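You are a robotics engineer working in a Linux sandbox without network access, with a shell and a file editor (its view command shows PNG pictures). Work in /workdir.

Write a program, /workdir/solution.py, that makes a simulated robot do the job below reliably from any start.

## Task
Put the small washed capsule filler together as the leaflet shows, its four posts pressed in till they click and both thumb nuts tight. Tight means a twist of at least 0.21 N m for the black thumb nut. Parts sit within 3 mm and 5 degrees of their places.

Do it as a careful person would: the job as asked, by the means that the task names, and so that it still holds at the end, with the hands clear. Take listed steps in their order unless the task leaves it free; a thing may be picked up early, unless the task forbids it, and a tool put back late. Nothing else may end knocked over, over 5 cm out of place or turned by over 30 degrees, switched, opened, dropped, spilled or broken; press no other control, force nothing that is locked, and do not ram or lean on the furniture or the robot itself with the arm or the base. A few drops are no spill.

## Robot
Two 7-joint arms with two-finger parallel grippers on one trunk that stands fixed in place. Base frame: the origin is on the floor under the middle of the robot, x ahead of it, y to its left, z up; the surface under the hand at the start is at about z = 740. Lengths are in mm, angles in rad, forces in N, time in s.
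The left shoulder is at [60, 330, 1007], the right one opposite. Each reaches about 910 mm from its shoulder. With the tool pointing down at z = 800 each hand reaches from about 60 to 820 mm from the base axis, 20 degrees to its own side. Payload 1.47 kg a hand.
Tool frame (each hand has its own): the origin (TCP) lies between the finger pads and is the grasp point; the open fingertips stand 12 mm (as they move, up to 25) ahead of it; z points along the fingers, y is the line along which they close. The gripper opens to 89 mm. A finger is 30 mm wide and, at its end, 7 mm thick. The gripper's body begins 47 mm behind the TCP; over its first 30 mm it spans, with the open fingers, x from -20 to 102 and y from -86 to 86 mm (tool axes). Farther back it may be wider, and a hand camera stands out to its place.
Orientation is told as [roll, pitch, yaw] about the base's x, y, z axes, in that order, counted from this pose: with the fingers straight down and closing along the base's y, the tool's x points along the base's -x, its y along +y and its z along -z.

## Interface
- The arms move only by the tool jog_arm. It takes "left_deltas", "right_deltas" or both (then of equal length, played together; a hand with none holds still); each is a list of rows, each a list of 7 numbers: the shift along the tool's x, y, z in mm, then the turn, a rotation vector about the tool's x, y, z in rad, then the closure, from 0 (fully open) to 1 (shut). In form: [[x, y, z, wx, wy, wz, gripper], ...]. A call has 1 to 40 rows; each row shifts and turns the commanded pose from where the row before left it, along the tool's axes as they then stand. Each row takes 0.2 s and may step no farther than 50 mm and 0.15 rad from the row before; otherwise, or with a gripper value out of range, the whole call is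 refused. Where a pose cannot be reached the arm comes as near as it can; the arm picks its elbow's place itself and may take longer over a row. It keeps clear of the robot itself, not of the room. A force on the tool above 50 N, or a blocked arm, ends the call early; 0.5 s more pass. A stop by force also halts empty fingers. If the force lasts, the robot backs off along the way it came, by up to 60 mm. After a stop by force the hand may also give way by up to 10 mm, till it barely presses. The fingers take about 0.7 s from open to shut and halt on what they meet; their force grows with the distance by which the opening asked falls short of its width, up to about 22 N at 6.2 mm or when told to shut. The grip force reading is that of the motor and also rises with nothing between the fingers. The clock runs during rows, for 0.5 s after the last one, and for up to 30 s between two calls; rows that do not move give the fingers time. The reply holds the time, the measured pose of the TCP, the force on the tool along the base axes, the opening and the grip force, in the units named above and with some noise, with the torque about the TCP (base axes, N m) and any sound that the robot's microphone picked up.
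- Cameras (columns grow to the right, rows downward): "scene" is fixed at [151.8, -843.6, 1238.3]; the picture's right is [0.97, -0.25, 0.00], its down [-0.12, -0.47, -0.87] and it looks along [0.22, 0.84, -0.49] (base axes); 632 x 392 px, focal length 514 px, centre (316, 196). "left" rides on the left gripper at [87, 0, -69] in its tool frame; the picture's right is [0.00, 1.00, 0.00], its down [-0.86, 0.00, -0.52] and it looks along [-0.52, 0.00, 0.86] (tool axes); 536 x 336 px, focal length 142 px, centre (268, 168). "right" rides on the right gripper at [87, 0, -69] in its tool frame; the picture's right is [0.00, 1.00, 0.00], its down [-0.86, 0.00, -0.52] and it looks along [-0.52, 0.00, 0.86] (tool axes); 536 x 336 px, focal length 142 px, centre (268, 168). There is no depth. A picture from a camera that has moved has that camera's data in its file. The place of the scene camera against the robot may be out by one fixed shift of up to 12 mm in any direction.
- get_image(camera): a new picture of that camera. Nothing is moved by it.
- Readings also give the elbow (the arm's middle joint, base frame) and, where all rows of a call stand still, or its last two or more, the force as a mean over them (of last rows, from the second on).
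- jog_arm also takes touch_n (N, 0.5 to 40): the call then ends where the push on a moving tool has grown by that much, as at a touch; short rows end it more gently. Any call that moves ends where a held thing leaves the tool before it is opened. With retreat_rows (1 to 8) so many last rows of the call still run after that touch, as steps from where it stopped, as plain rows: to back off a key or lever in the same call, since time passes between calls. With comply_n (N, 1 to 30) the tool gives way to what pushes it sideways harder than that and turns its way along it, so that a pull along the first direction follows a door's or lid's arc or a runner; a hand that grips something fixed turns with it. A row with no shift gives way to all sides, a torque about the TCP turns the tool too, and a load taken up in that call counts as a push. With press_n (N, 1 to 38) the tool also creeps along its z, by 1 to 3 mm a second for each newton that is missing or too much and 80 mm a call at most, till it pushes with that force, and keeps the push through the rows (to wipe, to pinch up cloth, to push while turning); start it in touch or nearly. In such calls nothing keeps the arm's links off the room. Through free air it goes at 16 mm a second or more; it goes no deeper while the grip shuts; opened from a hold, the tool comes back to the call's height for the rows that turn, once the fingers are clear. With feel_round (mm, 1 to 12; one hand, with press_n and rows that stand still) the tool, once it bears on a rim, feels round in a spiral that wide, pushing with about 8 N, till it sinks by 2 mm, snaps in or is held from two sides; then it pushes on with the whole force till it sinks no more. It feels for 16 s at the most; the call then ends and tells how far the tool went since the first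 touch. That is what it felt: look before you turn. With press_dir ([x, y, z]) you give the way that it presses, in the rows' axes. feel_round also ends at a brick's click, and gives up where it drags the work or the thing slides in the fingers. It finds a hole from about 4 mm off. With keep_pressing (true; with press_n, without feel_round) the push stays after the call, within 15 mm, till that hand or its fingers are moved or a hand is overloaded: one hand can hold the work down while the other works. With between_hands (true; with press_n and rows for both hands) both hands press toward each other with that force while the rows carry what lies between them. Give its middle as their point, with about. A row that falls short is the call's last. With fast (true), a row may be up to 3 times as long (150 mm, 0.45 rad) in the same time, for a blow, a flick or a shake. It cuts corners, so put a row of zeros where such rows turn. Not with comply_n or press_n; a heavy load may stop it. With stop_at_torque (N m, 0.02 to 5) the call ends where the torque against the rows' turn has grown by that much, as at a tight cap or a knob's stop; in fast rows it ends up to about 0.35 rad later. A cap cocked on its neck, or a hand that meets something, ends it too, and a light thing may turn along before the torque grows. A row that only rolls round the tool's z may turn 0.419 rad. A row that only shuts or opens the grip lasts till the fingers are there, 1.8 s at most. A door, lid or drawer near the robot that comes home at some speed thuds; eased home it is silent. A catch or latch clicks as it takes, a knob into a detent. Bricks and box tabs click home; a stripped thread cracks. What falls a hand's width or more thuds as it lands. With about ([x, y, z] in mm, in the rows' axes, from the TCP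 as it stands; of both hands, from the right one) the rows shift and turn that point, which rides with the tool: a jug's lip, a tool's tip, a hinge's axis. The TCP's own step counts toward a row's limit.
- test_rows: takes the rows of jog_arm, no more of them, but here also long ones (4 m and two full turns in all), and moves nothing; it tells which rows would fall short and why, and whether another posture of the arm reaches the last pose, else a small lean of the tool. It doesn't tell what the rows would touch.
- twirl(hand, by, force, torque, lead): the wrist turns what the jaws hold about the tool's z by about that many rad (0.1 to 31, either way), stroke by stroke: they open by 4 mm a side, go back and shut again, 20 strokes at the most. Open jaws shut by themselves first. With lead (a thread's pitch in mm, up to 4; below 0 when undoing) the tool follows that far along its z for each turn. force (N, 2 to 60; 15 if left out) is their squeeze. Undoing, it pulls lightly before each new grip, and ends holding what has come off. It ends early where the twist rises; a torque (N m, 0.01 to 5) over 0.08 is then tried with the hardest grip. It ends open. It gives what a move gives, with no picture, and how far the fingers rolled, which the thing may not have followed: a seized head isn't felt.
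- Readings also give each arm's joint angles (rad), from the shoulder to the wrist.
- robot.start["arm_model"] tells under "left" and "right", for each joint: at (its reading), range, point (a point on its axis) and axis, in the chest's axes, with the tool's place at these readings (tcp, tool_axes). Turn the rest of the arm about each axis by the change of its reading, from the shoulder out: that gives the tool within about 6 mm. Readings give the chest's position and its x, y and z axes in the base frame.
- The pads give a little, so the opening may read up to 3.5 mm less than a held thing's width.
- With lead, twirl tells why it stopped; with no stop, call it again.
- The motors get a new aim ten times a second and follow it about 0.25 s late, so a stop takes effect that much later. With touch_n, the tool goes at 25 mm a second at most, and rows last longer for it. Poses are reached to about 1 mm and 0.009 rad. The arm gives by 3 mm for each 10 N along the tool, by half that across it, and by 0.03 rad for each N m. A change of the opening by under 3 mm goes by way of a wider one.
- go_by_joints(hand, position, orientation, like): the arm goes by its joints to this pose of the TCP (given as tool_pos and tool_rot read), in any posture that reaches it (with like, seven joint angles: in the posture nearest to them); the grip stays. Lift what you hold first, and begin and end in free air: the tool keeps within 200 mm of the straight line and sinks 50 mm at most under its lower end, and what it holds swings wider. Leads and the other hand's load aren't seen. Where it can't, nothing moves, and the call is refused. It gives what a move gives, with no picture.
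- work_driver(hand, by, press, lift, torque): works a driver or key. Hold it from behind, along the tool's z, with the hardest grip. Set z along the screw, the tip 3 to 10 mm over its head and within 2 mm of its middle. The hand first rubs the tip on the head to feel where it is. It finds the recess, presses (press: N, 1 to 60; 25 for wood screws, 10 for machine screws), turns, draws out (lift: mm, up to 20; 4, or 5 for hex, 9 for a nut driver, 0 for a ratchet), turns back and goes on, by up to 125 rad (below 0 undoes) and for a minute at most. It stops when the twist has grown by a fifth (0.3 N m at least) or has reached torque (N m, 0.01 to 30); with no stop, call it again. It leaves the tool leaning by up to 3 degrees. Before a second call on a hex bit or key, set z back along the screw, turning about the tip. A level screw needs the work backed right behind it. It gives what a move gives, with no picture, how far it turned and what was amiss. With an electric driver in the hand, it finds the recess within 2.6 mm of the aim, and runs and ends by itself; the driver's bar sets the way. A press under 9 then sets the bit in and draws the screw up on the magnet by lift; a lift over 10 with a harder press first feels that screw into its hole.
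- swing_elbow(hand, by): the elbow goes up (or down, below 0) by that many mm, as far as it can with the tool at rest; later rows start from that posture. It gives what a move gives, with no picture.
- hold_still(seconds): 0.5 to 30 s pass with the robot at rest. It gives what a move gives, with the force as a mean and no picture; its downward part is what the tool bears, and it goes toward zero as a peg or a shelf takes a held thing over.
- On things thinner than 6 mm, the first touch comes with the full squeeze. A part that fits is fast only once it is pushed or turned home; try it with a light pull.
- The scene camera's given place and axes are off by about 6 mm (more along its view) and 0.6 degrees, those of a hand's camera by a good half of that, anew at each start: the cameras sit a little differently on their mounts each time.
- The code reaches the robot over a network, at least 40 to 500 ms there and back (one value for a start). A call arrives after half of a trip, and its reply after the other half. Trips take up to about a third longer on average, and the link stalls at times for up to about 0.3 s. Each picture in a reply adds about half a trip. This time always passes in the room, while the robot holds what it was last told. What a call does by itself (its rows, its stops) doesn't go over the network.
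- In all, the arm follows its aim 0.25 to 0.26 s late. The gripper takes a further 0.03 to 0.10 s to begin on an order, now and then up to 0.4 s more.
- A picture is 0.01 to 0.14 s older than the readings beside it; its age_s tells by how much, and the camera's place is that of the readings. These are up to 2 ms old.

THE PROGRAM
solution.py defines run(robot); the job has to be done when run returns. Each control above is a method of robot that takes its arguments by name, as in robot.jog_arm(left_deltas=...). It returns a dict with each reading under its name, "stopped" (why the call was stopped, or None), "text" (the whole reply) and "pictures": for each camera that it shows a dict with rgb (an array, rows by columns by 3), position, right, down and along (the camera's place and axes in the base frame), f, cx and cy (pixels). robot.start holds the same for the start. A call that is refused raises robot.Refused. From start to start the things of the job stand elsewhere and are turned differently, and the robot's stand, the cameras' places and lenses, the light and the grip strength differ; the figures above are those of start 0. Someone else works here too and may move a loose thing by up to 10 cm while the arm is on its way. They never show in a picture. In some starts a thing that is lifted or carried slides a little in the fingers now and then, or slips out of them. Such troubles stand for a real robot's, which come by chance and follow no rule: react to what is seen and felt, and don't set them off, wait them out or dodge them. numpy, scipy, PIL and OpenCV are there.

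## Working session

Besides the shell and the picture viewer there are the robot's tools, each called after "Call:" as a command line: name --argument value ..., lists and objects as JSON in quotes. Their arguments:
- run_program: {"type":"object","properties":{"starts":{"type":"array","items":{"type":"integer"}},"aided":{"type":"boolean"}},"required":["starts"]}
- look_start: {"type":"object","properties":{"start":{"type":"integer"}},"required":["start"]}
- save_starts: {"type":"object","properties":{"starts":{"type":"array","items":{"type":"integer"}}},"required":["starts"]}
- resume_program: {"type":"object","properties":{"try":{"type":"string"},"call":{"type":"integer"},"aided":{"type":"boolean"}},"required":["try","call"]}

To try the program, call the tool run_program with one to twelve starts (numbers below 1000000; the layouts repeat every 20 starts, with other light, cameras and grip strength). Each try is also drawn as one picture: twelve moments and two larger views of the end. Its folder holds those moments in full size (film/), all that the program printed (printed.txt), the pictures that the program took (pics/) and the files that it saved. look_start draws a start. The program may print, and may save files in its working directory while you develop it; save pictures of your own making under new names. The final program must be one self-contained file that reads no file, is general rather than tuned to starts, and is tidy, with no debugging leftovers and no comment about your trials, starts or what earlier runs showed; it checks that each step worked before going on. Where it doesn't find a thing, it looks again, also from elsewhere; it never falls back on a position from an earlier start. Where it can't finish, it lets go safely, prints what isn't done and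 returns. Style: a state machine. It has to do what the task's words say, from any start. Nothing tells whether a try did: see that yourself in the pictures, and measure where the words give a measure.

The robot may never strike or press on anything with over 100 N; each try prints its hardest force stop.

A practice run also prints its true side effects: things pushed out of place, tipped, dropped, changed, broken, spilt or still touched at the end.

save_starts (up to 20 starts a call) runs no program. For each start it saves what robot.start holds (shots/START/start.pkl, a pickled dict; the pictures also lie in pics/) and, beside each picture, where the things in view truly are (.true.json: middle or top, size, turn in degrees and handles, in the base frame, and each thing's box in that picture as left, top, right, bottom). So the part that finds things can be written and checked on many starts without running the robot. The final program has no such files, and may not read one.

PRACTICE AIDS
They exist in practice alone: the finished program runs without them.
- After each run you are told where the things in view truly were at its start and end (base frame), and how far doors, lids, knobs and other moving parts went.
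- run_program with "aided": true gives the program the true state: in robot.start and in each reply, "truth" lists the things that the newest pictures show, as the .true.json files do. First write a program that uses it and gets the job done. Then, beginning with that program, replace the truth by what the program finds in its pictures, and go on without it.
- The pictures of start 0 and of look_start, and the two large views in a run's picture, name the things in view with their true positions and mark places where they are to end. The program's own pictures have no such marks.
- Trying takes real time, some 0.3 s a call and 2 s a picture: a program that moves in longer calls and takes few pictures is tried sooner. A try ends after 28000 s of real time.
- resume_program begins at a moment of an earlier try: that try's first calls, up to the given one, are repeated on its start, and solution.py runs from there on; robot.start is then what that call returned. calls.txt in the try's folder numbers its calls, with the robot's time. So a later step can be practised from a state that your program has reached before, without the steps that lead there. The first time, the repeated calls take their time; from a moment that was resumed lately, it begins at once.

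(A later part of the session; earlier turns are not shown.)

Call:
run_program --starts '[300,301,302,303,304,305,306,307,308,309]' --aided false

```text
start 300: the program ran to its end; ended at 1273 s after 877 calls; force stops 0; side effects: none; picture: runs/037_start300/film.png
truly, at the start (base frame, mm): coil spring middle [447.0, -358.0, 750.0], turned -159.0 degrees; coil spring middle [452.0, -269.0, 762.0], turned 39.0 degrees; coil spring middle [574.0, -269.0, 750.0], turned -166.0 degrees; coil spring middle [344.0, 12.0, 762.0], turned -73.0 degrees; ejector plate middle [537.0, 313.0, 760.0], turned -17.0 degrees; long hole plate middle [285.0, 10.0, 770.0], turned -90.0 degrees; small middle plate middle [275.0, 235.0, 768.0], turned -90.0 degrees; small capping plate middle [377.0, 235.0, 769.0], turned -90.0 degrees; small guard frame middle [344.0, -374.0, 752.0], turned -135.0 degrees; steel washer middle [447.0, -195.0, 761.0], turned -90.0 degrees; small blue tamper middle [510.0, -215.0, 770.0], turned -90.0 degrees; white scraper card middle [525.0, 10.0, 779.0], turned -90.0 degrees; guide post middle [345.0, -155.0, 795.0], turned -90.0 degrees; guide post middle [345.0, -195.0, 795.0], turned -90.0 degrees; guide post middle [345.0, -235.0, 795.0], turned -90.0 degrees; guide post middle [345.0, -275.0, 795.0], turned -90.0 degrees
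truly, at the end (base frame, mm): coil spring middle [426.0, -61.0, 785.0], turned -113.0 degrees; coil spring middle [426.0, 79.0, 785.0], turned 116.0 degrees; coil spring middle [463.0, -60.0, 785.0], turned 163.0 degrees; coil spring middle [461.0, 79.0, 785.0], turned -42.0 degrees; ejector plate middle [444.0, 9.0, 778.0], turned -90.0 degrees; long hole plate middle [444.0, 8.0, 801.0], turned -90.0 degrees; small middle plate middle [444.0, 8.0, 811.0], turned -90.0 degrees; small capping plate middle [444.0, 8.0, 820.0], turned -90.0 degrees; small guard frame middle [444.0, 8.0, 831.0], turned -90.0 degrees; steel washer middle [443.0, 121.0, 807.0], turned -46.0 degrees; steel washer middle [444.0, -103.0, 808.0], turned -89.0 degrees; small blue tamper middle [444.0, 9.0, 835.0], turned -89.0 degrees; white scraper card middle [397.0, 9.0, 797.0], turned -89.0 degrees; guide post middle [462.0, 79.0, 802.0], turned -75.0 degrees; guide post middle [426.0, 79.0, 802.0], turned -60.0 degrees; guide post middle [463.0, -61.0, 802.0], turned -75.0 degrees
post in place
post in place
post in place
post in place
ejector plate in place
spring in place
spring in place
spring in place
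spring in place
long plate in place
washer in place
washer in place
thumb nut in place
thumb nut in place
thumb nuts tight
middle plate in place
capping plate in place
guard frame in place
scraper card in place
tamper in place
the filler is together

start 301: the program ran to its end; ended at 1636 s after 972 calls; force stops 0; side effects: none; picture: runs/037_start301/film.png
truly, at the start (base frame, mm): coil spring middle [199.0, -177.0, 750.0], turned -77.0 degrees; coil spring middle [383.0, -323.0, 750.0], turned -165.0 degrees; coil spring middle [600.0, -201.0, 750.0], turned 17.0 degrees; coil spring middle [505.0, -266.0, 750.0], turned -138.0 degrees; ejector plate middle [480.0, 285.0, 772.0], turned -90.0 degrees; long hole plate middle [285.0, 60.0, 770.0], turned -90.0 degrees; small middle plate middle [275.0, 285.0, 768.0], turned -90.0 degrees; small capping plate middle [377.0, 285.0, 769.0], turned -90.0 degrees; small guard frame middle [270.0, -165.0, 770.0], turned -90.0 degrees; steel washer middle [447.0, -105.0, 761.0], turned -90.0 degrees; steel washer middle [447.0, -145.0, 761.0], turned -90.0 degrees; small blue tamper middle [510.0, -165.0, 770.0], turned -90.0 degrees; white scraper card middle [525.0, 60.0, 779.0], turned -90.0 degrees; guide post middle [345.0, -105.0, 795.0], turned -90.0 degrees; guide post middle [345.0, -145.0, 795.0], turned -90.0 degrees; guide post middle [345.0, -185.0, 795.0], turned -90.0 degrees
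truly, at the end (base frame, mm): coil spring middle [462.0, 124.0, 785.0], turned 44.0 degrees; ejector plate middle [443.0, 54.0, 778.0], turned -91.0 degrees; long hole plate middle [442.0, 53.0, 801.0], turned -91.0 degrees; small middle plate middle [275.0, 285.0, 768.0], turned -90.0 degrees; small capping plate middle [377.0, 285.0, 769.0], turned -90.0 degrees; small guard frame middle [270.0, -165.0, 770.0], turned -90.0 degrees; steel washer middle [597.0, -21.0, 741.0], turned -58.0 degrees; small blue tamper middle [510.0, -165.0, 770.0], turned -90.0 degrees; white scraper card middle [525.0, 60.0, 779.0], turned -90.0 degrees; guide post middle [461.0, 124.0, 802.0], turned -76.0 degrees; guide post middle [425.0, 124.0, 802.0], turned -61.0 degrees; guide post middle [459.0, -16.0, 802.0], turned -76.0 degrees; guide post middle [423.0, -16.0, 802.0], turned -60.0 degrees; black thumb nut middle [280.0, -288.0, 748.0], turned -174.0 degrees; black thumb nut middle [336.0, -303.0, 748.0], turned -39.0 degrees; divider middle [565.0, -550.0, 774.0], turned 0.0 degrees
post in place
post in place
post in place
post in place
ejector plate in place
spring in place
spring in place
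spring in place
spring in place
long plate in place
washer in place
seat: the washer does not find its way
the washer is caught on what guides it
check: the washer does not show in its place
approach: the washer is no longer where it was
pick: the fingers did not get hold of the washer
pick: the right arm was stopped in row 3 (right hand): the held thing left the tool; the commanded pose is now the measured one
pick: the right arm was stopped in row 3 (right hand): the held thing left the tool; the commanded pose is now the measured one
pick: the right arm was stopped in row 3 (right hand): the held thing left the tool; the commanded pose is now the measured one
pick: the right arm was stopped in row 3 (right hand): the held thing left the tool; the commanded pose is now the measured one
pick: the fingers did not get hold of the washer
pick: the fingers did not get hold of the washer
pick: the right arm was stopped in row 3 (right hand): the held thing left the tool; the commanded pose is now the measured one
pick: the fingers did not get hold of the washer
pick: the right arm was stopped in row 3 (right hand): the held thing left the tool; the commanded pose is now the measured one
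not done: washer, thumb nut, thumb nut, middle plate, capping plate, guard frame, scraper card, tamper, tightening

start 302: the program ran to its end; ended at 1481 s after 991 calls; force stops 0; side effects: none; picture: runs/037_start302/film.png
truly, at the start (base frame, mm): coil spring middle [397.0, -145.0, 762.0], turned 139.0 degrees; coil spring middle [351.0, 29.0, 762.0], turned -5.0 degrees; coil spring middle [396.0, -243.0, 762.0], turned 149.0 degrees; coil spring middle [443.0, -274.0, 750.0], turned 144.0 degrees; ejector plate middle [534.0, 357.0, 760.0], turned -32.0 degrees; long hole plate middle [285.0, 60.0, 770.0], turned -90.0 degrees; small middle plate middle [275.0, 285.0, 768.0], turned -90.0 degrees; small capping plate middle [377.0, 285.0, 769.0], turned -90.0 degrees; small guard frame middle [270.0, -165.0, 770.0], turned -90.0 degrees; small blue tamper middle [540.0, -77.0, 770.0], turned 81.0 degrees; white scraper card middle [525.0, 60.0, 779.0], turned -90.0 degrees; guide post middle [345.0, -105.0, 795.0], turned -90.0 degrees; guide post middle [345.0, -145.0, 795.0], turned -90.0 degrees; guide post middle [345.0, -185.0, 795.0], turned -90.0 degrees; guide post middle [345.0, -225.0, 795.0], turned -90.0 degrees; black thumb nut middle [305.0, -294.0, 748.0], turned -68.0 degrees
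truly, at the end (base frame, mm): coil spring middle [427.0, 129.0, 785.0], turned -175.0 degrees; ejector plate middle [447.0, 59.0, 778.0], turned -89.0 degrees; long hole plate middle [447.0, 60.0, 801.0], turned -90.0 degrees; small middle plate middle [447.0, 59.0, 811.0], turned -89.0 degrees; small capping plate middle [447.0, 59.0, 820.0], turned -89.0 degrees; small guard frame middle [447.0, 59.0, 831.0], turned -89.0 degrees; small blue tamper middle [448.0, 58.0, 835.0], turned 91.0 degrees; white scraper card middle [399.0, 58.0, 797.0], turned -89.0 degrees; guide post middle [427.0, 129.0, 802.0], turned -79.0 degrees; guide post middle [465.0, -10.0, 802.0], turned -74.0 degrees; guide post middle [429.0, -11.0, 802.0], turned -60.0 degrees; black thumb nut middle [447.0, -52.0, 816.0], turned -59.0 degrees; black thumb nut middle [445.0, 172.0, 817.0], turned -171.0 degrees; divider middle [565.0, -550.0, 774.0], turned 0.0 degrees; slotted block middle [565.0, -550.0, 750.0], turned 0.0 degrees; cloth tray middle [325.0, -775.0, 762.0], turned -90.0 degrees
post in place
post in place
post in place
post in place
ejector plate in place
spring in place
spring in place
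spring in place
spring in place
long plate in place
washer in place
washer in place
thumb nut in place
thumb nut in place
thumb nuts tight
middle plate in place
capping plate in place
guard frame in place
scraper card in place
seat: the tamper does not find its way
tamper in place
the filler is together

start 303: the program ran to its end; ended at 1260 s after 862 calls; force stops 0; side effects: none; picture: runs/037_start303/film.png
truly, at the start (base frame, mm): coil spring middle [559.0, -339.0, 750.0], turned 25.0 degrees; coil spring middle [641.0, -109.0, 762.0], turned -37.0 degrees; coil spring middle [295.0, -34.0, 750.0], turned -1.0 degrees; coil spring middle [456.0, -338.0, 750.0], turned -166.0 degrees; ejector plate middle [580.0, 235.0, 772.0], turned -90.0 degrees; long hole plate middle [385.0, 10.0, 770.0], turned -90.0 degrees; small middle plate middle [375.0, 235.0, 768.0], turned -90.0 degrees; small capping plate middle [477.0, 235.0, 769.0], turned -90.0 degrees; small guard frame middle [370.0, -215.0, 770.0], turned -90.0 degrees; steel washer middle [547.0, -155.0, 761.0], turned -90.0 degrees; steel washer middle [547.0, -195.0, 761.0], turned -90.0 degrees; small blue tamper middle [610.0, -215.0, 770.0], turned -90.0 degrees; white scraper card middle [625.0, 10.0, 779.0], turned -90.0 degrees; guide post middle [445.0, -155.0, 795.0], turned -90.0 degrees; guide post middle [445.0, -195.0, 795.0], turned -90.0 degrees; guide post middle [445.0, -235.0, 795.0], turned -90.0 degrees
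truly, at the end (base frame, mm): coil spring middle [526.0, -61.0, 785.0], turned 164.0 degrees; ejector plate middle [544.0, 9.0, 778.0], turned -90.0 degrees; long hole plate middle [545.0, 10.0, 801.0], turned -90.0 degrees; small middle plate middle [544.0, 10.0, 811.0], turned -90.0 degrees; small capping plate middle [545.0, 10.0, 820.0], turned -90.0 degrees; small guard frame middle [545.0, 10.0, 831.0], turned -90.0 degrees; small blue tamper middle [544.0, 10.0, 835.0], turned -90.0 degrees; white scraper card middle [498.0, 9.0, 797.0], turned -89.0 degrees; guide post middle [563.0, 80.0, 802.0], turned -60.0 degrees; guide post middle [527.0, 80.0, 802.0], turned -90.0 degrees; guide post middle [563.0, -60.0, 802.0], turned -75.0 degrees; guide post middle [527.0, -60.0, 802.0], turned -75.0 degrees; black thumb nut middle [545.0, 122.0, 816.0], turned 58.0 degrees; black thumb nut middle [544.0, -102.0, 817.0], turned 39.0 degrees; green t-shirt middle [471.0, 750.0, 770.0], its own corners (two of the hem, then the upper outer ends) [[370.0, 766.0, 746.0], [514.0, 832.0, 753.0], [512.0, 805.0, 745.0], [391.0, 709.0, 745.0]], the middle of its top edge [505.0, 731.0, 754.0], 22% lying open; divider middle [665.0, -600.0, 774.0], turned 0.0 degrees
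post in place
post in place
post in place
post in place
ejector plate in place
spring in place
spring in place
spring in place
spring in place
long plate in place
washer in place
washer in place
thumb nut in place
thumb nut in place
thumb nuts tight
middle plate in place
capping plate in place
guard frame in place
scraper card in place
tamper in place
the filler is together

start 304: the program ran to its end; ended at 1283 s after 889 calls; force stops 0; side effects: none; picture: runs/037_start304/film.png
truly, at the start (base frame, mm): coil spring middle [446.0, 144.0, 762.0], turned 118.0 degrees; coil spring middle [312.0, 201.0, 747.0], turned 93.0 degrees; coil spring middle [508.0, -47.0, 762.0], turned 48.0 degrees; coil spring middle [435.0, -20.0, 762.0], turned -88.0 degrees; ejector plate middle [580.0, 335.0, 772.0], turned -90.0 degrees; long hole plate middle [385.0, 110.0, 770.0], turned -90.0 degrees; small middle plate middle [375.0, 335.0, 768.0], turned -90.0 degrees; small capping plate middle [477.0, 335.0, 769.0], turned -90.0 degrees; small guard frame middle [370.0, -115.0, 770.0], turned -90.0 degrees; steel washer middle [547.0, -55.0, 761.0], turned -90.0 degrees; steel washer middle [547.0, -95.0, 761.0], turned -90.0 degrees; small blue tamper middle [610.0, -115.0, 770.0], turned -90.0 degrees; white scraper card middle [625.0, 110.0, 779.0], turned -90.0 degrees; guide post middle [445.0, -55.0, 795.0], turned -90.0 degrees; guide post middle [445.0, -95.0, 795.0], turned -90.0 degrees; guide post middle [445.0, -135.0, 795.0], turned -90.0 degrees
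truly, at the end (base frame, mm): coil spring middle [528.0, 180.0, 785.0], turned 158.0 degrees; coil spring middle [527.0, 40.0, 785.0], turned -68.0 degrees; ejector plate middle [546.0, 109.0, 778.0], turned -90.0 degrees; long hole plate middle [545.0, 109.0, 801.0], turned -91.0 degrees; small middle plate middle [545.0, 110.0, 811.0], turned -90.0 degrees; small capping plate middle [544.0, 110.0, 820.0], turned -90.0 degrees; small guard frame middle [545.0, 110.0, 831.0], turned -91.0 degrees; small blue tamper middle [545.0, 111.0, 835.0], turned -90.0 degrees; white scraper card middle [498.0, 109.0, 797.0], turned -90.0 degrees; guide post middle [562.0, 40.0, 802.0], turned -76.0 degrees; guide post middle [526.0, 40.0, 802.0], turned -77.0 degrees; black thumb nut middle [546.0, 222.0, 817.0], turned 167.0 degrees; black thumb nut middle [544.0, -2.0, 816.0], turned 103.0 degrees; cloth tray middle [425.0, -725.0, 762.0], turned -90.0 degrees; divider middle [665.0, -500.0, 774.0], turned 0.0 degrees; slotted block middle [665.0, -500.0, 750.0], turned 0.0 degrees
post in place
post in place
post in place
post in place
ejector plate in place
spring in place
spring in place
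spring in place
spring in place
long plate in place
washer in place
washer in place
thumb nut in place
thumb nut in place
thumb nuts tight
middle plate in place
capping plate in place
guard frame in place
scraper card in place
tamper in place
the filler is together

start 305: the program ran to its end; ended at 1532 s after 985 calls; force stops 0; side effects: none; picture: runs/037_start305/film.png
truly, at the start (base frame, mm): coil spring middle [457.0, -102.0, 762.0], turned -122.0 degrees; coil spring middle [478.0, -480.0, 750.0], turned 76.0 degrees; coil spring middle [619.0, -245.0, 762.0], turned 66.0 degrees; ejector plate middle [580.0, 135.0, 772.0], turned -90.0 degrees; long hole plate middle [385.0, -90.0, 770.0], turned -90.0 degrees; small middle plate middle [375.0, 135.0, 768.0], turned -90.0 degrees; small capping plate middle [477.0, 135.0, 769.0], turned -90.0 degrees; small guard frame middle [370.0, -315.0, 770.0], turned -90.0 degrees; steel washer middle [547.0, -295.0, 761.0], turned -90.0 degrees; small blue tamper middle [643.0, -348.0, 770.0], turned 85.0 degrees; white scraper card middle [625.0, -90.0, 779.0], turned -90.0 degrees; guide post middle [445.0, -255.0, 795.0], turned -90.0 degrees; guide post middle [445.0, -295.0, 795.0], turned -90.0 degrees; guide post middle [445.0, -335.0, 795.0], turned -90.0 degrees; guide post middle [445.0, -375.0, 795.0], turned -90.0 degrees; black thumb nut middle [571.0, -477.0, 748.0], turned 31.0 degrees
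truly, at the end (base frame, mm): coil spring middle [562.0, -22.0, 785.0], turned -149.0 degrees; coil spring middle [526.0, -161.0, 785.0], turned -131.0 degrees; ejector plate middle [544.0, -92.0, 778.0], turned -90.0 degrees; long hole plate middle [544.0, -92.0, 801.0], turned -90.0 degrees; small middle plate middle [544.0, -92.0, 811.0], turned -90.0 degrees; small capping plate middle [544.0, -93.0, 820.0], turned -90.0 degrees; small guard frame middle [544.0, -93.0, 831.0], turned -90.0 degrees; small blue tamper middle [544.0, -92.0, 835.0], turned 89.0 degrees; white scraper card middle [497.0, -93.0, 797.0], turned -89.0 degrees; guide post middle [561.0, -162.0, 802.0], turned -76.0 degrees; guide post middle [525.0, -162.0, 802.0], turned -78.0 degrees; guide post middle [562.0, -22.0, 802.0], turned -61.0 degrees; guide post middle [526.0, -22.0, 802.0], turned -45.0 degrees; black thumb nut middle [543.0, -204.0, 817.0], turned -148.0 degrees; green t-shirt middle [471.0, 650.0, 770.0], its own corners (two of the hem, then the upper outer ends) [[370.0, 666.0, 746.0], [514.0, 732.0, 753.0], [512.0, 705.0, 745.0], [391.0, 609.0, 745.0]], the middle of its top edge [505.0, 631.0, 754.0], 22% lying open; washing basket middle [467.0, 775.0, 770.0], turned -90.0 degrees
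post in place
post in place
post in place
post in place
ejector plate in place
spring in place
spring in place
spring in place
spring in place
long plate in place
washer in place
washer in place
thumb nut in place
thumb nut in place
thumb nuts tight
middle plate in place
capping plate in place
guard frame in place
scraper card in place
tamper in place
the filler is together

start 306: the program ran to its end; ended at 1604 s after 1057 calls; force stops 0; side effects: none; picture: runs/037_start306/film.png
truly, at the start (base frame, mm): coil spring middle [360.0, -377.0, 750.0], turned 59.0 degrees; coil spring middle [500.0, -352.0, 762.0], turned -143.0 degrees; coil spring middle [506.0, -403.0, 750.0], turned -40.0 degrees; coil spring middle [278.0, -146.0, 762.0], turned -60.0 degrees; ejector plate middle [530.0, 185.0, 772.0], turned -90.0 degrees; long hole plate middle [335.0, -40.0, 770.0], turned -90.0 degrees; small middle plate middle [325.0, 185.0, 768.0], turned -90.0 degrees; small capping plate middle [427.0, 185.0, 769.0], turned -90.0 degrees; small guard frame middle [320.0, -265.0, 770.0], turned -90.0 degrees; steel washer middle [497.0, -205.0, 761.0], turned -90.0 degrees; steel washer middle [497.0, -245.0, 761.0], turned -90.0 degrees; small blue tamper middle [581.0, -228.0, 770.0], turned -80.0 degrees; white scraper card middle [575.0, -40.0, 779.0], turned -90.0 degrees; guide post middle [395.0, -205.0, 795.0], turned -90.0 degrees; guide post middle [395.0, -245.0, 795.0], turned -90.0 degrees; guide post middle [395.0, -285.0, 795.0], turned -90.0 degrees
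truly, at the end (base frame, mm): coil spring middle [477.0, -109.0, 785.0], turned 156.0 degrees; ejector plate middle [495.0, -39.0, 778.0], turned -90.0 degrees; long hole plate middle [495.0, -40.0, 801.0], turned -90.0 degrees; small middle plate middle [495.0, -40.0, 811.0], turned -90.0 degrees; small capping plate middle [494.0, -40.0, 820.0], turned -90.0 degrees; small guard frame middle [495.0, -39.0, 831.0], turned -90.0 degrees; small blue tamper middle [496.0, -40.0, 835.0], turned -90.0 degrees; white scraper card middle [448.0, -40.0, 797.0], turned -89.0 degrees; guide post middle [512.0, -110.0, 802.0], turned -91.0 degrees; guide post middle [476.0, -109.0, 802.0], turned -90.0 degrees; guide post middle [513.0, 30.0, 802.0], turned -60.0 degrees; guide post middle [477.0, 31.0, 802.0], turned -60.0 degrees; black thumb nut middle [495.0, 72.0, 816.0], turned 56.0 degrees; black thumb nut middle [494.0, -151.0, 816.0], turned -99.0 degrees; green t-shirt middle [421.0, 700.0, 770.0], its own corners (two of the hem, then the upper outer ends) [[320.0, 716.0, 746.0], [464.0, 782.0, 753.0], [462.0, 755.0, 745.0], [341.0, 659.0, 745.0]], the middle of its top edge [455.0, 681.0, 754.0], 22% lying open; divider middle [615.0, -650.0, 774.0], turned 0.0 degrees
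post in place
post in place
post in place
post in place
ejector plate in place
check: the spring does not show in its place
spring in place
spring in place
carry: the spring left the fingers
spring in place
spring in place
long plate in place
washer in place
washer in place
thumb nut in place
thumb nut in place
thumb nuts tight
middle plate in place
capping plate in place
guard frame in place
scraper card in place
tamper in place
the filler is together

start 307: the program ran to its end; ended at 1761 s after 1025 calls; force stops 0; side effects: none; picture: runs/037_start307/film.png
truly, at the start (base frame, mm): coil spring middle [358.0, -11.0, 762.0], turned -20.0 degrees; coil spring middle [191.0, 2.0, 750.0], turned -13.0 degrees; coil spring middle [462.0, -269.0, 750.0], turned 10.0 degrees; coil spring middle [339.0, 67.0, 762.0], turned -166.0 degrees; ejector plate middle [480.0, 285.0, 772.0], turned -90.0 degrees; long hole plate middle [285.0, 60.0, 770.0], turned -90.0 degrees; small middle plate middle [275.0, 285.0, 768.0], turned -90.0 degrees; small capping plate middle [377.0, 285.0, 769.0], turned -90.0 degrees; small guard frame middle [270.0, -165.0, 770.0], turned -90.0 degrees; steel washer middle [447.0, -105.0, 761.0], turned -90.0 degrees; steel washer middle [447.0, -145.0, 761.0], turned -90.0 degrees; small blue tamper middle [563.0, -257.0, 760.0], turned 71.0 degrees; white scraper card middle [525.0, 60.0, 779.0], turned -90.0 degrees; guide post middle [345.0, -105.0, 795.0], turned -90.0 degrees; guide post middle [345.0, -145.0, 795.0], turned -90.0 degrees; guide post middle [345.0, -185.0, 795.0], turned -90.0 degrees
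truly, at the end (base frame, mm): ejector plate middle [444.0, 56.0, 778.0], turned -92.0 degrees; long hole plate middle [444.0, 56.0, 801.0], turned -92.0 degrees; small middle plate middle [443.0, 56.0, 811.0], turned -91.0 degrees; small capping plate middle [443.0, 56.0, 820.0], turned -91.0 degrees; small guard frame middle [444.0, 56.0, 831.0], turned -91.0 degrees; small blue tamper middle [443.0, 57.0, 835.0], turned 89.0 degrees; white scraper card middle [397.0, 57.0, 797.0], turned -91.0 degrees; guide post middle [464.0, 126.0, 802.0], turned -76.0 degrees; guide post middle [428.0, 127.0, 802.0], turned -62.0 degrees; guide post middle [460.0, -14.0, 802.0], turned -76.0 degrees; guide post middle [424.0, -13.0, 802.0], turned -61.0 degrees; black thumb nut middle [441.0, -56.0, 816.0], turned 112.0 degrees; black thumb nut middle [447.0, 168.0, 817.0], turned 12.0 degrees; divider middle [565.0, -550.0, 774.0], turned 0.0 degrees; slotted block middle [565.0, -550.0, 750.0], turned 0.0 degrees; cloth tray middle [325.0, -775.0, 762.0], turned -90.0 degrees
post in place
post in place
post in place
post in place
ejector plate in place
spring in place
spring in place
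spring in place
spring in place
long plate in place
washer in place
seat: the washer does not find its way
the washer is caught on what guides it
check: the washer does not show in its place
pick: the right arm was stopped in row 3 (right hand): the held thing left the tool; the commanded pose is now the measured one
pick: the fingers did not get hold of the washer
washer in place
thumb nut in place
thumb nut in place
thumb nuts tight
middle plate in place
capping plate in place
guard frame in place
scraper card in place
tamper in place
the filler is together

start 308: the program ran to its end; ended at 1254 s after 660 calls; force stops 0; side effects: none; picture: runs/037_start308/film.png
truly, at the start (base frame, mm): coil spring middle [377.0, -265.0, 750.0], turned 34.0 degrees; coil spring middle [391.0, -94.0, 762.0], turned 12.0 degrees; coil spring middle [361.0, 40.0, 762.0], turned -24.0 degrees; coil spring middle [198.0, -67.0, 750.0], turned -115.0 degrees; ejector plate middle [480.0, 285.0, 772.0], turned -90.0 degrees; long hole plate middle [285.0, 60.0, 770.0], turned -90.0 degrees; small middle plate middle [275.0, 285.0, 768.0], turned -90.0 degrees; small capping plate middle [377.0, 285.0, 769.0], turned -90.0 degrees; small guard frame middle [270.0, -165.0, 770.0], turned -90.0 degrees; steel washer middle [447.0, -105.0, 761.0], turned -90.0 degrees; steel washer middle [447.0, -145.0, 761.0], turned -90.0 degrees; small blue tamper middle [563.0, -211.0, 766.0], turned -19.0 degrees; white scraper card middle [525.0, 60.0, 779.0], turned -90.0 degrees; guide post middle [345.0, -105.0, 795.0], turned -90.0 degrees; guide post middle [345.0, -145.0, 795.0], turned -90.0 degrees; guide post middle [345.0, -185.0, 795.0], turned -90.0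 degrees
truly, at the end (base frame, mm): coil spring middle [463.0, -9.0, 785.0], turned 62.0 degrees; coil spring middle [428.0, 131.0, 785.0], turned 43.0 degrees; coil spring middle [463.0, 130.0, 785.0], turned 22.0 degrees; coil spring middle [426.0, -9.0, 785.0], turned -135.0 degrees; ejector plate middle [446.0, 60.0, 778.0], turned -90.0 degrees; long hole plate middle [350.0, 38.0, 758.0], turned -88.0 degrees; small middle plate middle [275.0, 285.0, 768.0], turned -90.0 degrees; small capping plate middle [377.0, 285.0, 769.0], turned -90.0 degrees; small guard frame middle [270.0, -165.0, 770.0], turned -90.0 degrees; steel washer middle [447.0, -105.0, 761.0], turned -90.0 degrees; steel washer middle [447.0, -145.0, 761.0], turned -90.0 degrees; small blue tamper middle [563.0, -211.0, 766.0], turned -19.0 degrees; white scraper card middle [525.0, 60.0, 779.0], turned -90.0 degrees; guide post middle [463.0, 131.0, 802.0], turned -63.0 degrees; guide post middle [427.0, 131.0, 802.0], turned -75.0 degrees; guide post middle [463.0, -9.0, 802.0], turned -75.0 degrees
post in place
post in place
post in place
post in place
ejector plate in place
spring in place
spring in place
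approach: the spring is no longer where it was
spring in place
spring in place
carry: the long plate left the fingers
approach: the long plate cannot be taken as it lies
approach: the long plate cannot be taken as it lies
approach: the long plate cannot be taken as it lies
approach: the long plate cannot be taken as it lies
approach: the long plate cannot be taken as it lies
approach: the long plate cannot be taken as it lies
approach: the long plate cannot be taken as it lies
approach: the long plate cannot be taken as it lies
approach: the long plate cannot be taken as it lies
approach: the long plate cannot be taken as it lies
approach: the long plate cannot be taken as it lies
not done: long plate, washer, washer, thumb nut, thumb nut, middle plate, capping plate, guard frame, scraper card, tamper, tightening

start 309: the program ran to its end; ended at 1655 s after 989 calls; force stops 0; side effects: none; picture: runs/037_start309/film.png
truly, at the start (base frame, mm): coil spring middle [211.0, 55.0, 750.0], turned -108.0 degrees; coil spring middle [197.0, -70.0, 750.0], turned 59.0 degrees; coil spring middle [556.0, -18.0, 750.0], turned 13.0 degrees; coil spring middle [367.0, -377.0, 747.0], turned -1.0 degrees; ejector plate middle [480.0, 185.0, 772.0], turned -90.0 degrees; long hole plate middle [285.0, -40.0, 770.0], turned -90.0 degrees; small middle plate middle [275.0, 185.0, 768.0], turned -90.0 degrees; small capping plate middle [377.0, 185.0, 769.0], turned -90.0 degrees; small guard frame middle [270.0, -265.0, 770.0], turned -90.0 degrees; steel washer middle [447.0, -205.0, 761.0], turned -90.0 degrees; steel washer middle [447.0, -245.0, 761.0], turned -90.0 degrees; small blue tamper middle [513.0, -394.0, 758.0], turned 19.0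 degrees; white scraper card middle [525.0, -40.0, 779.0], turned -90.0 degrees; guide post middle [345.0, -205.0, 795.0], turned -90.0 degrees; guide post middle [345.0, -245.0, 795.0], turned -90.0 degrees; guide post middle [345.0, -285.0, 795.0], turned -90.0 degrees
truly, at the end (base frame, mm): coil spring middle [426.0, -110.0, 785.0], turned 26.0 degrees; ejector plate middle [443.0, -41.0, 778.0], turned -90.0 degrees; long hole plate middle [444.0, -41.0, 801.0], turned -90.0 degrees; small middle plate middle [444.0, -41.0, 811.0], turned -90.0 degrees; small capping plate middle [444.0, -41.0, 820.0], turned -90.0 degrees; small guard frame middle [444.0, -40.0, 831.0], turned -90.0 degrees; small blue tamper middle [445.0, -41.0, 835.0], turned 90.0 degrees; white scraper card middle [397.0, -41.0, 797.0], turned -89.0 degrees; guide post middle [462.0, -111.0, 802.0], turned -90.0 degrees; guide post middle [426.0, -111.0, 802.0], turned -76.0 degrees; guide post middle [462.0, 29.0, 802.0], turned -61.0 degrees; guide post middle [426.0, 29.0, 802.0], turned -45.0 degrees; black thumb nut middle [444.0, -153.0, 816.0], turned -138.0 degrees; black thumb nut middle [444.0, 71.0, 816.0], turned -64.0 degrees; divider middle [565.0, -650.0, 774.0], turned 0.0 degrees; slotted block middle [565.0, -650.0, 750.0], turned 0.0 degrees
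post in place
post in place
post in place
post in place
ejector plate in place
spring in place
spring in place
spring in place
spring in place
check: the long plate does not show in its place
long plate in place
washer in place
washer in place
thumb nut in place
thumb nut in place
thumb nuts tight
middle plate in place
capping plate in place
guard frame in place
scraper card in place
tamper in place
the filler is together
```

```bash
cd /workdir; ls runs/037_start301 runs/037_start301/pics | head -30; head -20 runs/037_start301/calls.txt; cat src/g_arm.py
```

```text
runs/037_start301:
calls.txt
film
film.png
pics
printed.txt
solution.py

runs/037_start301/pics:
000_left.json
000_left.png
000_right.json
000_right.png
000_scene.json
000_scene.png
006_left.json
006_left.png
010_left.json
010_left.png
016_left.json
016_left.png
021_left.json
021_left.png
026_right.json
026_right.png
030_right.json
030_right.png
034_right.json
034_right.png
037_right.json
1 4.2 s go_by_joints
2 7.2 s go_by_joints
3 7.4 s test_rows
4 11.4 s jog_arm
5 11.6 s get_image
6 12.0 s test_rows
7 14.4 s jog_arm
8 14.6 s get_image
9 18.9 s jog_arm
10 22.9 s go_by_joints
11 23.2 s test_rows
12 27.1 s jog_arm
13 27.4 s get_image
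14 27.8 s test_rows
15 28.1 s test_rows
16 31.8 s jog_arm
17 32.1 s get_image
18 38.5 s jog_arm
19 38.8 s test_rows
20 43.0 s jog_arm
# ---------------------------------------------------------------- the arms

class Mishap(Exception):
    """Something went otherwise than planned; the job goes on from a fresh look."""


class Dropped(Mishap):
    """The held part has left the fingers."""


SLIDE = 12.0


class Arm:
    """One arm with its gripper and its camera.  A held part is its load, posed in the tool's frame."""

    def __init__(self, robot, name):
        self.robot, self.name = robot, name
        self.side = 1 if name == "left" else -1
        self.shoulder = np.array([60.0, 330.0 * self.side, 1007.0])
        self.home = pointing_down((330, 480 * self.side, 1020), 0.9 * self.side)
        self.closure = 0.0
        self.load, self.clicked, self.tangled = None, False, False
        self.note(robot.start)
        self.mount = inv(self.pose) @ camera_pose(robot.start["pictures"][name])

    def note(self, reply):
        turn = Rotation.from_euler("xyz", reply[f"{self.name}_tool_rot"]).as_rotvec()
        self.pose = frame(reply[f"{self.name}_tool_pos"], turn) @ DOWN
        self.width = reply[f"{self.name}_grip_width"]
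        self.roll = reply[f"{self.name}_joint angles"][6]
        self.twisted = any(np.abs(reply[f"{self.name}_joint angles"][:3]) > (2.2, 1.35, 1.6))
        self.stopped = reply["stopped"] or ""
        self.clicked |= "snap" in str(reply.get("heard"))

    @property
    def load_pose(self):
        return self.pose @ self.load.pose

    # -- what the arm can reach

    def outward(self, pose):
        """The horizontal way from the shoulder to the wrist."""
        return (pose[:3, 3] - 230 * pose[:3, 2] - self.shoulder)[:2]

    def bearing(self, pose):
        return np.arctan2(*self.outward(pose)[::-1])

    def winding(self, pose):
        """About how far the last joint stands from its lower stop at a pose."""
        return (self.side * (heading(pose @ DOWN) - self.bearing(pose)) + 0.2) % (2 * PI) - 0.2

    def strain(self, pose):
        """Zero for a pose well within reach, up to about 1 at its limits, infinite beyond them."""
        reach, winding = norm(self.outward(pose)), self.winding(pose)
        if not (215 < reach < 716 and 0.1 < winding < 5.8):
            return np.inf
        return ramp(reach, 650, 716) + ramp(reach, 280, 215) + 0.5 * ramp(abs(winding - 2.95), 2.5, 2.85)

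    def route(self, waypoints, step, turn_step=0.14):
        """Poses in straight lines through the waypoints, turning the way round that the wrist allows."""
        poses = [self.pose]
        winding = self.roll + PI + wrap(self.winding(self.pose) - self.roll - PI)
        for end in waypoints:
            start = poses[-1]
            yaws = [heading(pose @ DOWN) for pose in (start, end)]
            leans = [turn_of(about_z(-yaw) @ pose @ DOWN) for yaw, pose in zip(yaws, (start, end))]
            turn = wrap(yaws[1] - yaws[0])
            winding += self.side * (turn - wrap(self.bearing(end) - self.bearing(start)))
            laps = int(winding < -0.4) - int(winding > 6.3) if abs(turn) > 0.2 else 0
            turn, winding = turn + self.side * 2 * PI * laps, winding + 2 * PI * laps
            count = int(np.ceil(max(distance(start, end) / step, (abs(turn) + norm(leans[1] - leans[0])) / turn_step)))
            for share in np.arange(1, count + 1) / max(count, 1):
                at = start[:3, 3] + share * (end[:3, 3] - start[:3, 3])
                lean = leans[0] + share * (leans[1] - leans[0])
                poses.append(frame(at, (yaws[0] + share * turn) * UP) @ frame(turn=lean) @ DOWN)
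        return np.array(poses)

    def rows(self, poses):
        steps = inv(poses[:-1]) @ poses[1:]
        return [[*map(float, step[:3, 3]), *map(float, turn_of(step)), self.closure] for step in steps]

    def reaches(self, *waypoints):
        try:
            reply = self.robot.test_rows(**{f"{self.name}_deltas": self.rows(self.route(waypoints, 200, 0.7))})
        except self.robot.Refused:
            return False
        return "every row is in reach" in reply

    # -- moving

    def jog(self, rows, **guards):
        """Plays rows, and tells whether they ran to their end."""
        for first in range(0, len(rows), 40):
            self.note(self.robot.jog_arm(**{f"{self.name}_deltas": rows[first:first + 40]}, **guards))
            if self.load and self.width < 3:
                raise Dropped(f"the {self.load.shape.name} left the fingers")
            if self.stopped:
                return False
        return True

    def move(self, *waypoints, step=40):
        if not self.jog(self.rows(self.route(waypoints, step))):
            why = self.stopped
            self.wait()
            raise Mishap(f"the {self.name} arm was {why}")

    def probe(self, target, touch, step=2):
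        """Moves slowly toward a pose, and tells whether it touched something on the way."""
        return not self.jog(self.rows(self.route([target], step)), touch_n=touch)

    def is_held_down(self):
        """Draws the hand up a little, and tells whether that is resisted.  A first stop may be the end of a push."""
        above = raised(self.pose, 12)
        return all(self.probe(above, touch=3) for _ in range(3))

    def wait(self, rows=3, **guards):
        return self.jog([[0, 0, 0, 0, 0, 0, self.closure]] * rows, **guards)

    def press_down(self, force, rows=5, **guards):
        self.wait(rows, press_n=force, press_dir=[float(value) for value in -self.pose[2, :3]], **guards)

    def settle(self, target, point=(0, 0, 0), within=0.5):
        """Nudges the tool until this point of it stands where it would at the target pose."""
        for gain in (1, 0.9, 0.7, 0.7, 0.6, 0.6):
            error, turn = placed(target, point) - placed(self.pose, point), turn_of(inv(self.pose) @ target)
            if norm(error * (1, 1, 0.5)) <= within and norm(turn) < 0.012:
                return
            swung = self.pose @ shift(*point) @ frame(turn=gain * turn * (norm(turn) > 0.006)) @ inv(shift(*point))
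            self.move(shift(*gain * error) @ swung, step=5)
        if norm(placed(target, point) - placed(self.pose, point)) > 3:
            self.tangled = True
            raise Mishap(f"the {self.name} arm does not get to its pose")

    def travel(self, target, room, opening=None):
        """Goes up as far as the skyline asks, across, and down to the target."""
        if opening is not None:
            self.closure = closure_for(opening)
        poses = self.route([target], 12, 0.1)
        lacking = room.overlap(placed(poses, self.cloud())).max(1) + 12
        if (lacking < 0).all():
            return self.move(target)
        cruise = (poses[:, 2, 3] + lacking).max()
        start, end = (raised(pose, max(0, cruise - pose[2, 3])) for pose in (self.pose, target))
        if end[2, 3] - target[2, 3] > 5 and distance(start, end) > 60:
            self.move(start, end)
            return self.move(end, target, step=15)
        return self.move(start, end, target, step=40 if distance(start, end) > 60 else 15)

    def unwind(self):
        """From free air to its home, in the posture that leaves the joints the most room: the elbow straight up."""
        like = [-self.side * self.bearing(self.home), -0.6, 0, 2.4, 0, 1.3, self.winding(self.home) - PI]
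        go_home = functools.partial(self.robot.go_by_joints, hand=self.name, position=self.home[:3, 3].tolist(),
                                    orientation=[0, 0, float(heading(self.home @ DOWN))],
                                    like=[float(angle) for angle in like])
        self.tangled = False
        try:
            self.note(go_home())
        except self.robot.Refused:
            with contextlib.suppress(self.robot.Refused):
                self.note(self.robot.swing_elbow(hand=self.name, by=300))
                self.note(go_home())

    def cloud(self):
        """Points all over the gripper, in the tool's frame: on the way to the opening asked for, or with its load as
        far down as that may have slid."""
        if self.load:
            slid = placed(shift(0, 0, SLIDE) @ self.load.pose, self.load.shape.skin)
            return np.vstack([gripper_skin(round(self.width))[::2], slid])
        widths = np.linspace(self.width, OPEN * (1 - self.closure), 3)
        return np.vstack([gripper_skin(width)[::2] for width in set(np.round(widths))])

    # -- turning a nut

    def roll_by(self, angle, lead=0.0, **guards):
        """Rolls about the fingers, following a thread of this pitch; tells whether nothing stopped it."""
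        count = int(np.ceil(abs(angle) / 0.82))
        rolling = [[0, 0, 0, 0, 0, float(angle / count / 2), self.closure]] * count if count else []
        sinking = [[0, 0, float(lead * angle / (2 * PI)), 0, 0, 0, self.closure]] if lead else []
        return self.jog(rolling + sinking + rolling, **guards)

    def spin(self, angle, opening):
        """Runs the nut between the fingers down or up by this angle, stroke by stroke; tells how far it sinks."""
        axis, way, done = self.pose[:3, 3].copy(), np.sign(angle), 0.0
        while abs(angle - done) > 0.3:
            self.roll_by(self.side * self.roll - 2.5 * way)
            sunk = axis - THREAD_PITCH * done / (2 * PI) * UP
            self.settle(pointing_down(sunk, heading(self.pose @ DOWN)), (0, 0, 20), within=0.6)
            self.shut()
            before = self.roll
            free = self.roll_by(np.clip(angle - done, -5, 5), THREAD_PITCH, stop_at_torque=0.12 if way > 0 else 0.4)
            done += way * abs(self.roll - before)
            self.open_to(opening)
            if not free or way * (angle - done) < 0:
                break
        return THREAD_PITCH * done / (2 * PI)

    def tighten(self, torque):
        """Turns the nut between the fingers until it resists with this torque; tells how far that was."""
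        rolled = 0.0
        for _ in range(3):
            reply = self.robot.twirl(hand=self.name, by=12, torque=torque, lead=THREAD_PITCH)
            self.note(reply)
            self.closure = closure_for(self.width)
            rolled += float(reply.get("fingers rolled") or 0)
            if "torque asked for" in self.stopped:
                return rolled
        raise Mishap("a thumb nut does not get tight")

    # -- the fingers and the camera

    def open_to(self, width):
        self.load, self.closure = None, closure_for(width)
        self.wait(2)

    def shut(self):
        self.closure = 1.0
        self.wait(2)

    def ease_onto(self, width):
        """Closes lightly and in two steps on a thin thing, which would flip if the fingers shut on it at once."""
        for asked in (width + 2.4, width - 1.6):
            self.closure = closure_for(asked)
            self.wait(2)

    def view(self, picture):
        blinds = [(prism, self.pose) for prism in finger_prisms(self.width) + PALM]
        return View(picture, self.pose @ self.mount, blinds + (self.load.shape.at(self.load_pose) if self.load else []))

    def look(self):
        return self.view(self.robot.get_image(camera=self.name)["pictures"][self.name])

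    def viewpoint(self, eye, attitude, room):
        """The tool's pose in this attitude with the camera at this place, or as much higher as the skyline asks."""
        return room.over(moved_to(attitude, eye - turned(attitude, self.mount[:3, 3])), self.cloud(), 16)


def closure_for(width):
    return float(np.clip(1 - width / OPEN, 0, 1))
```

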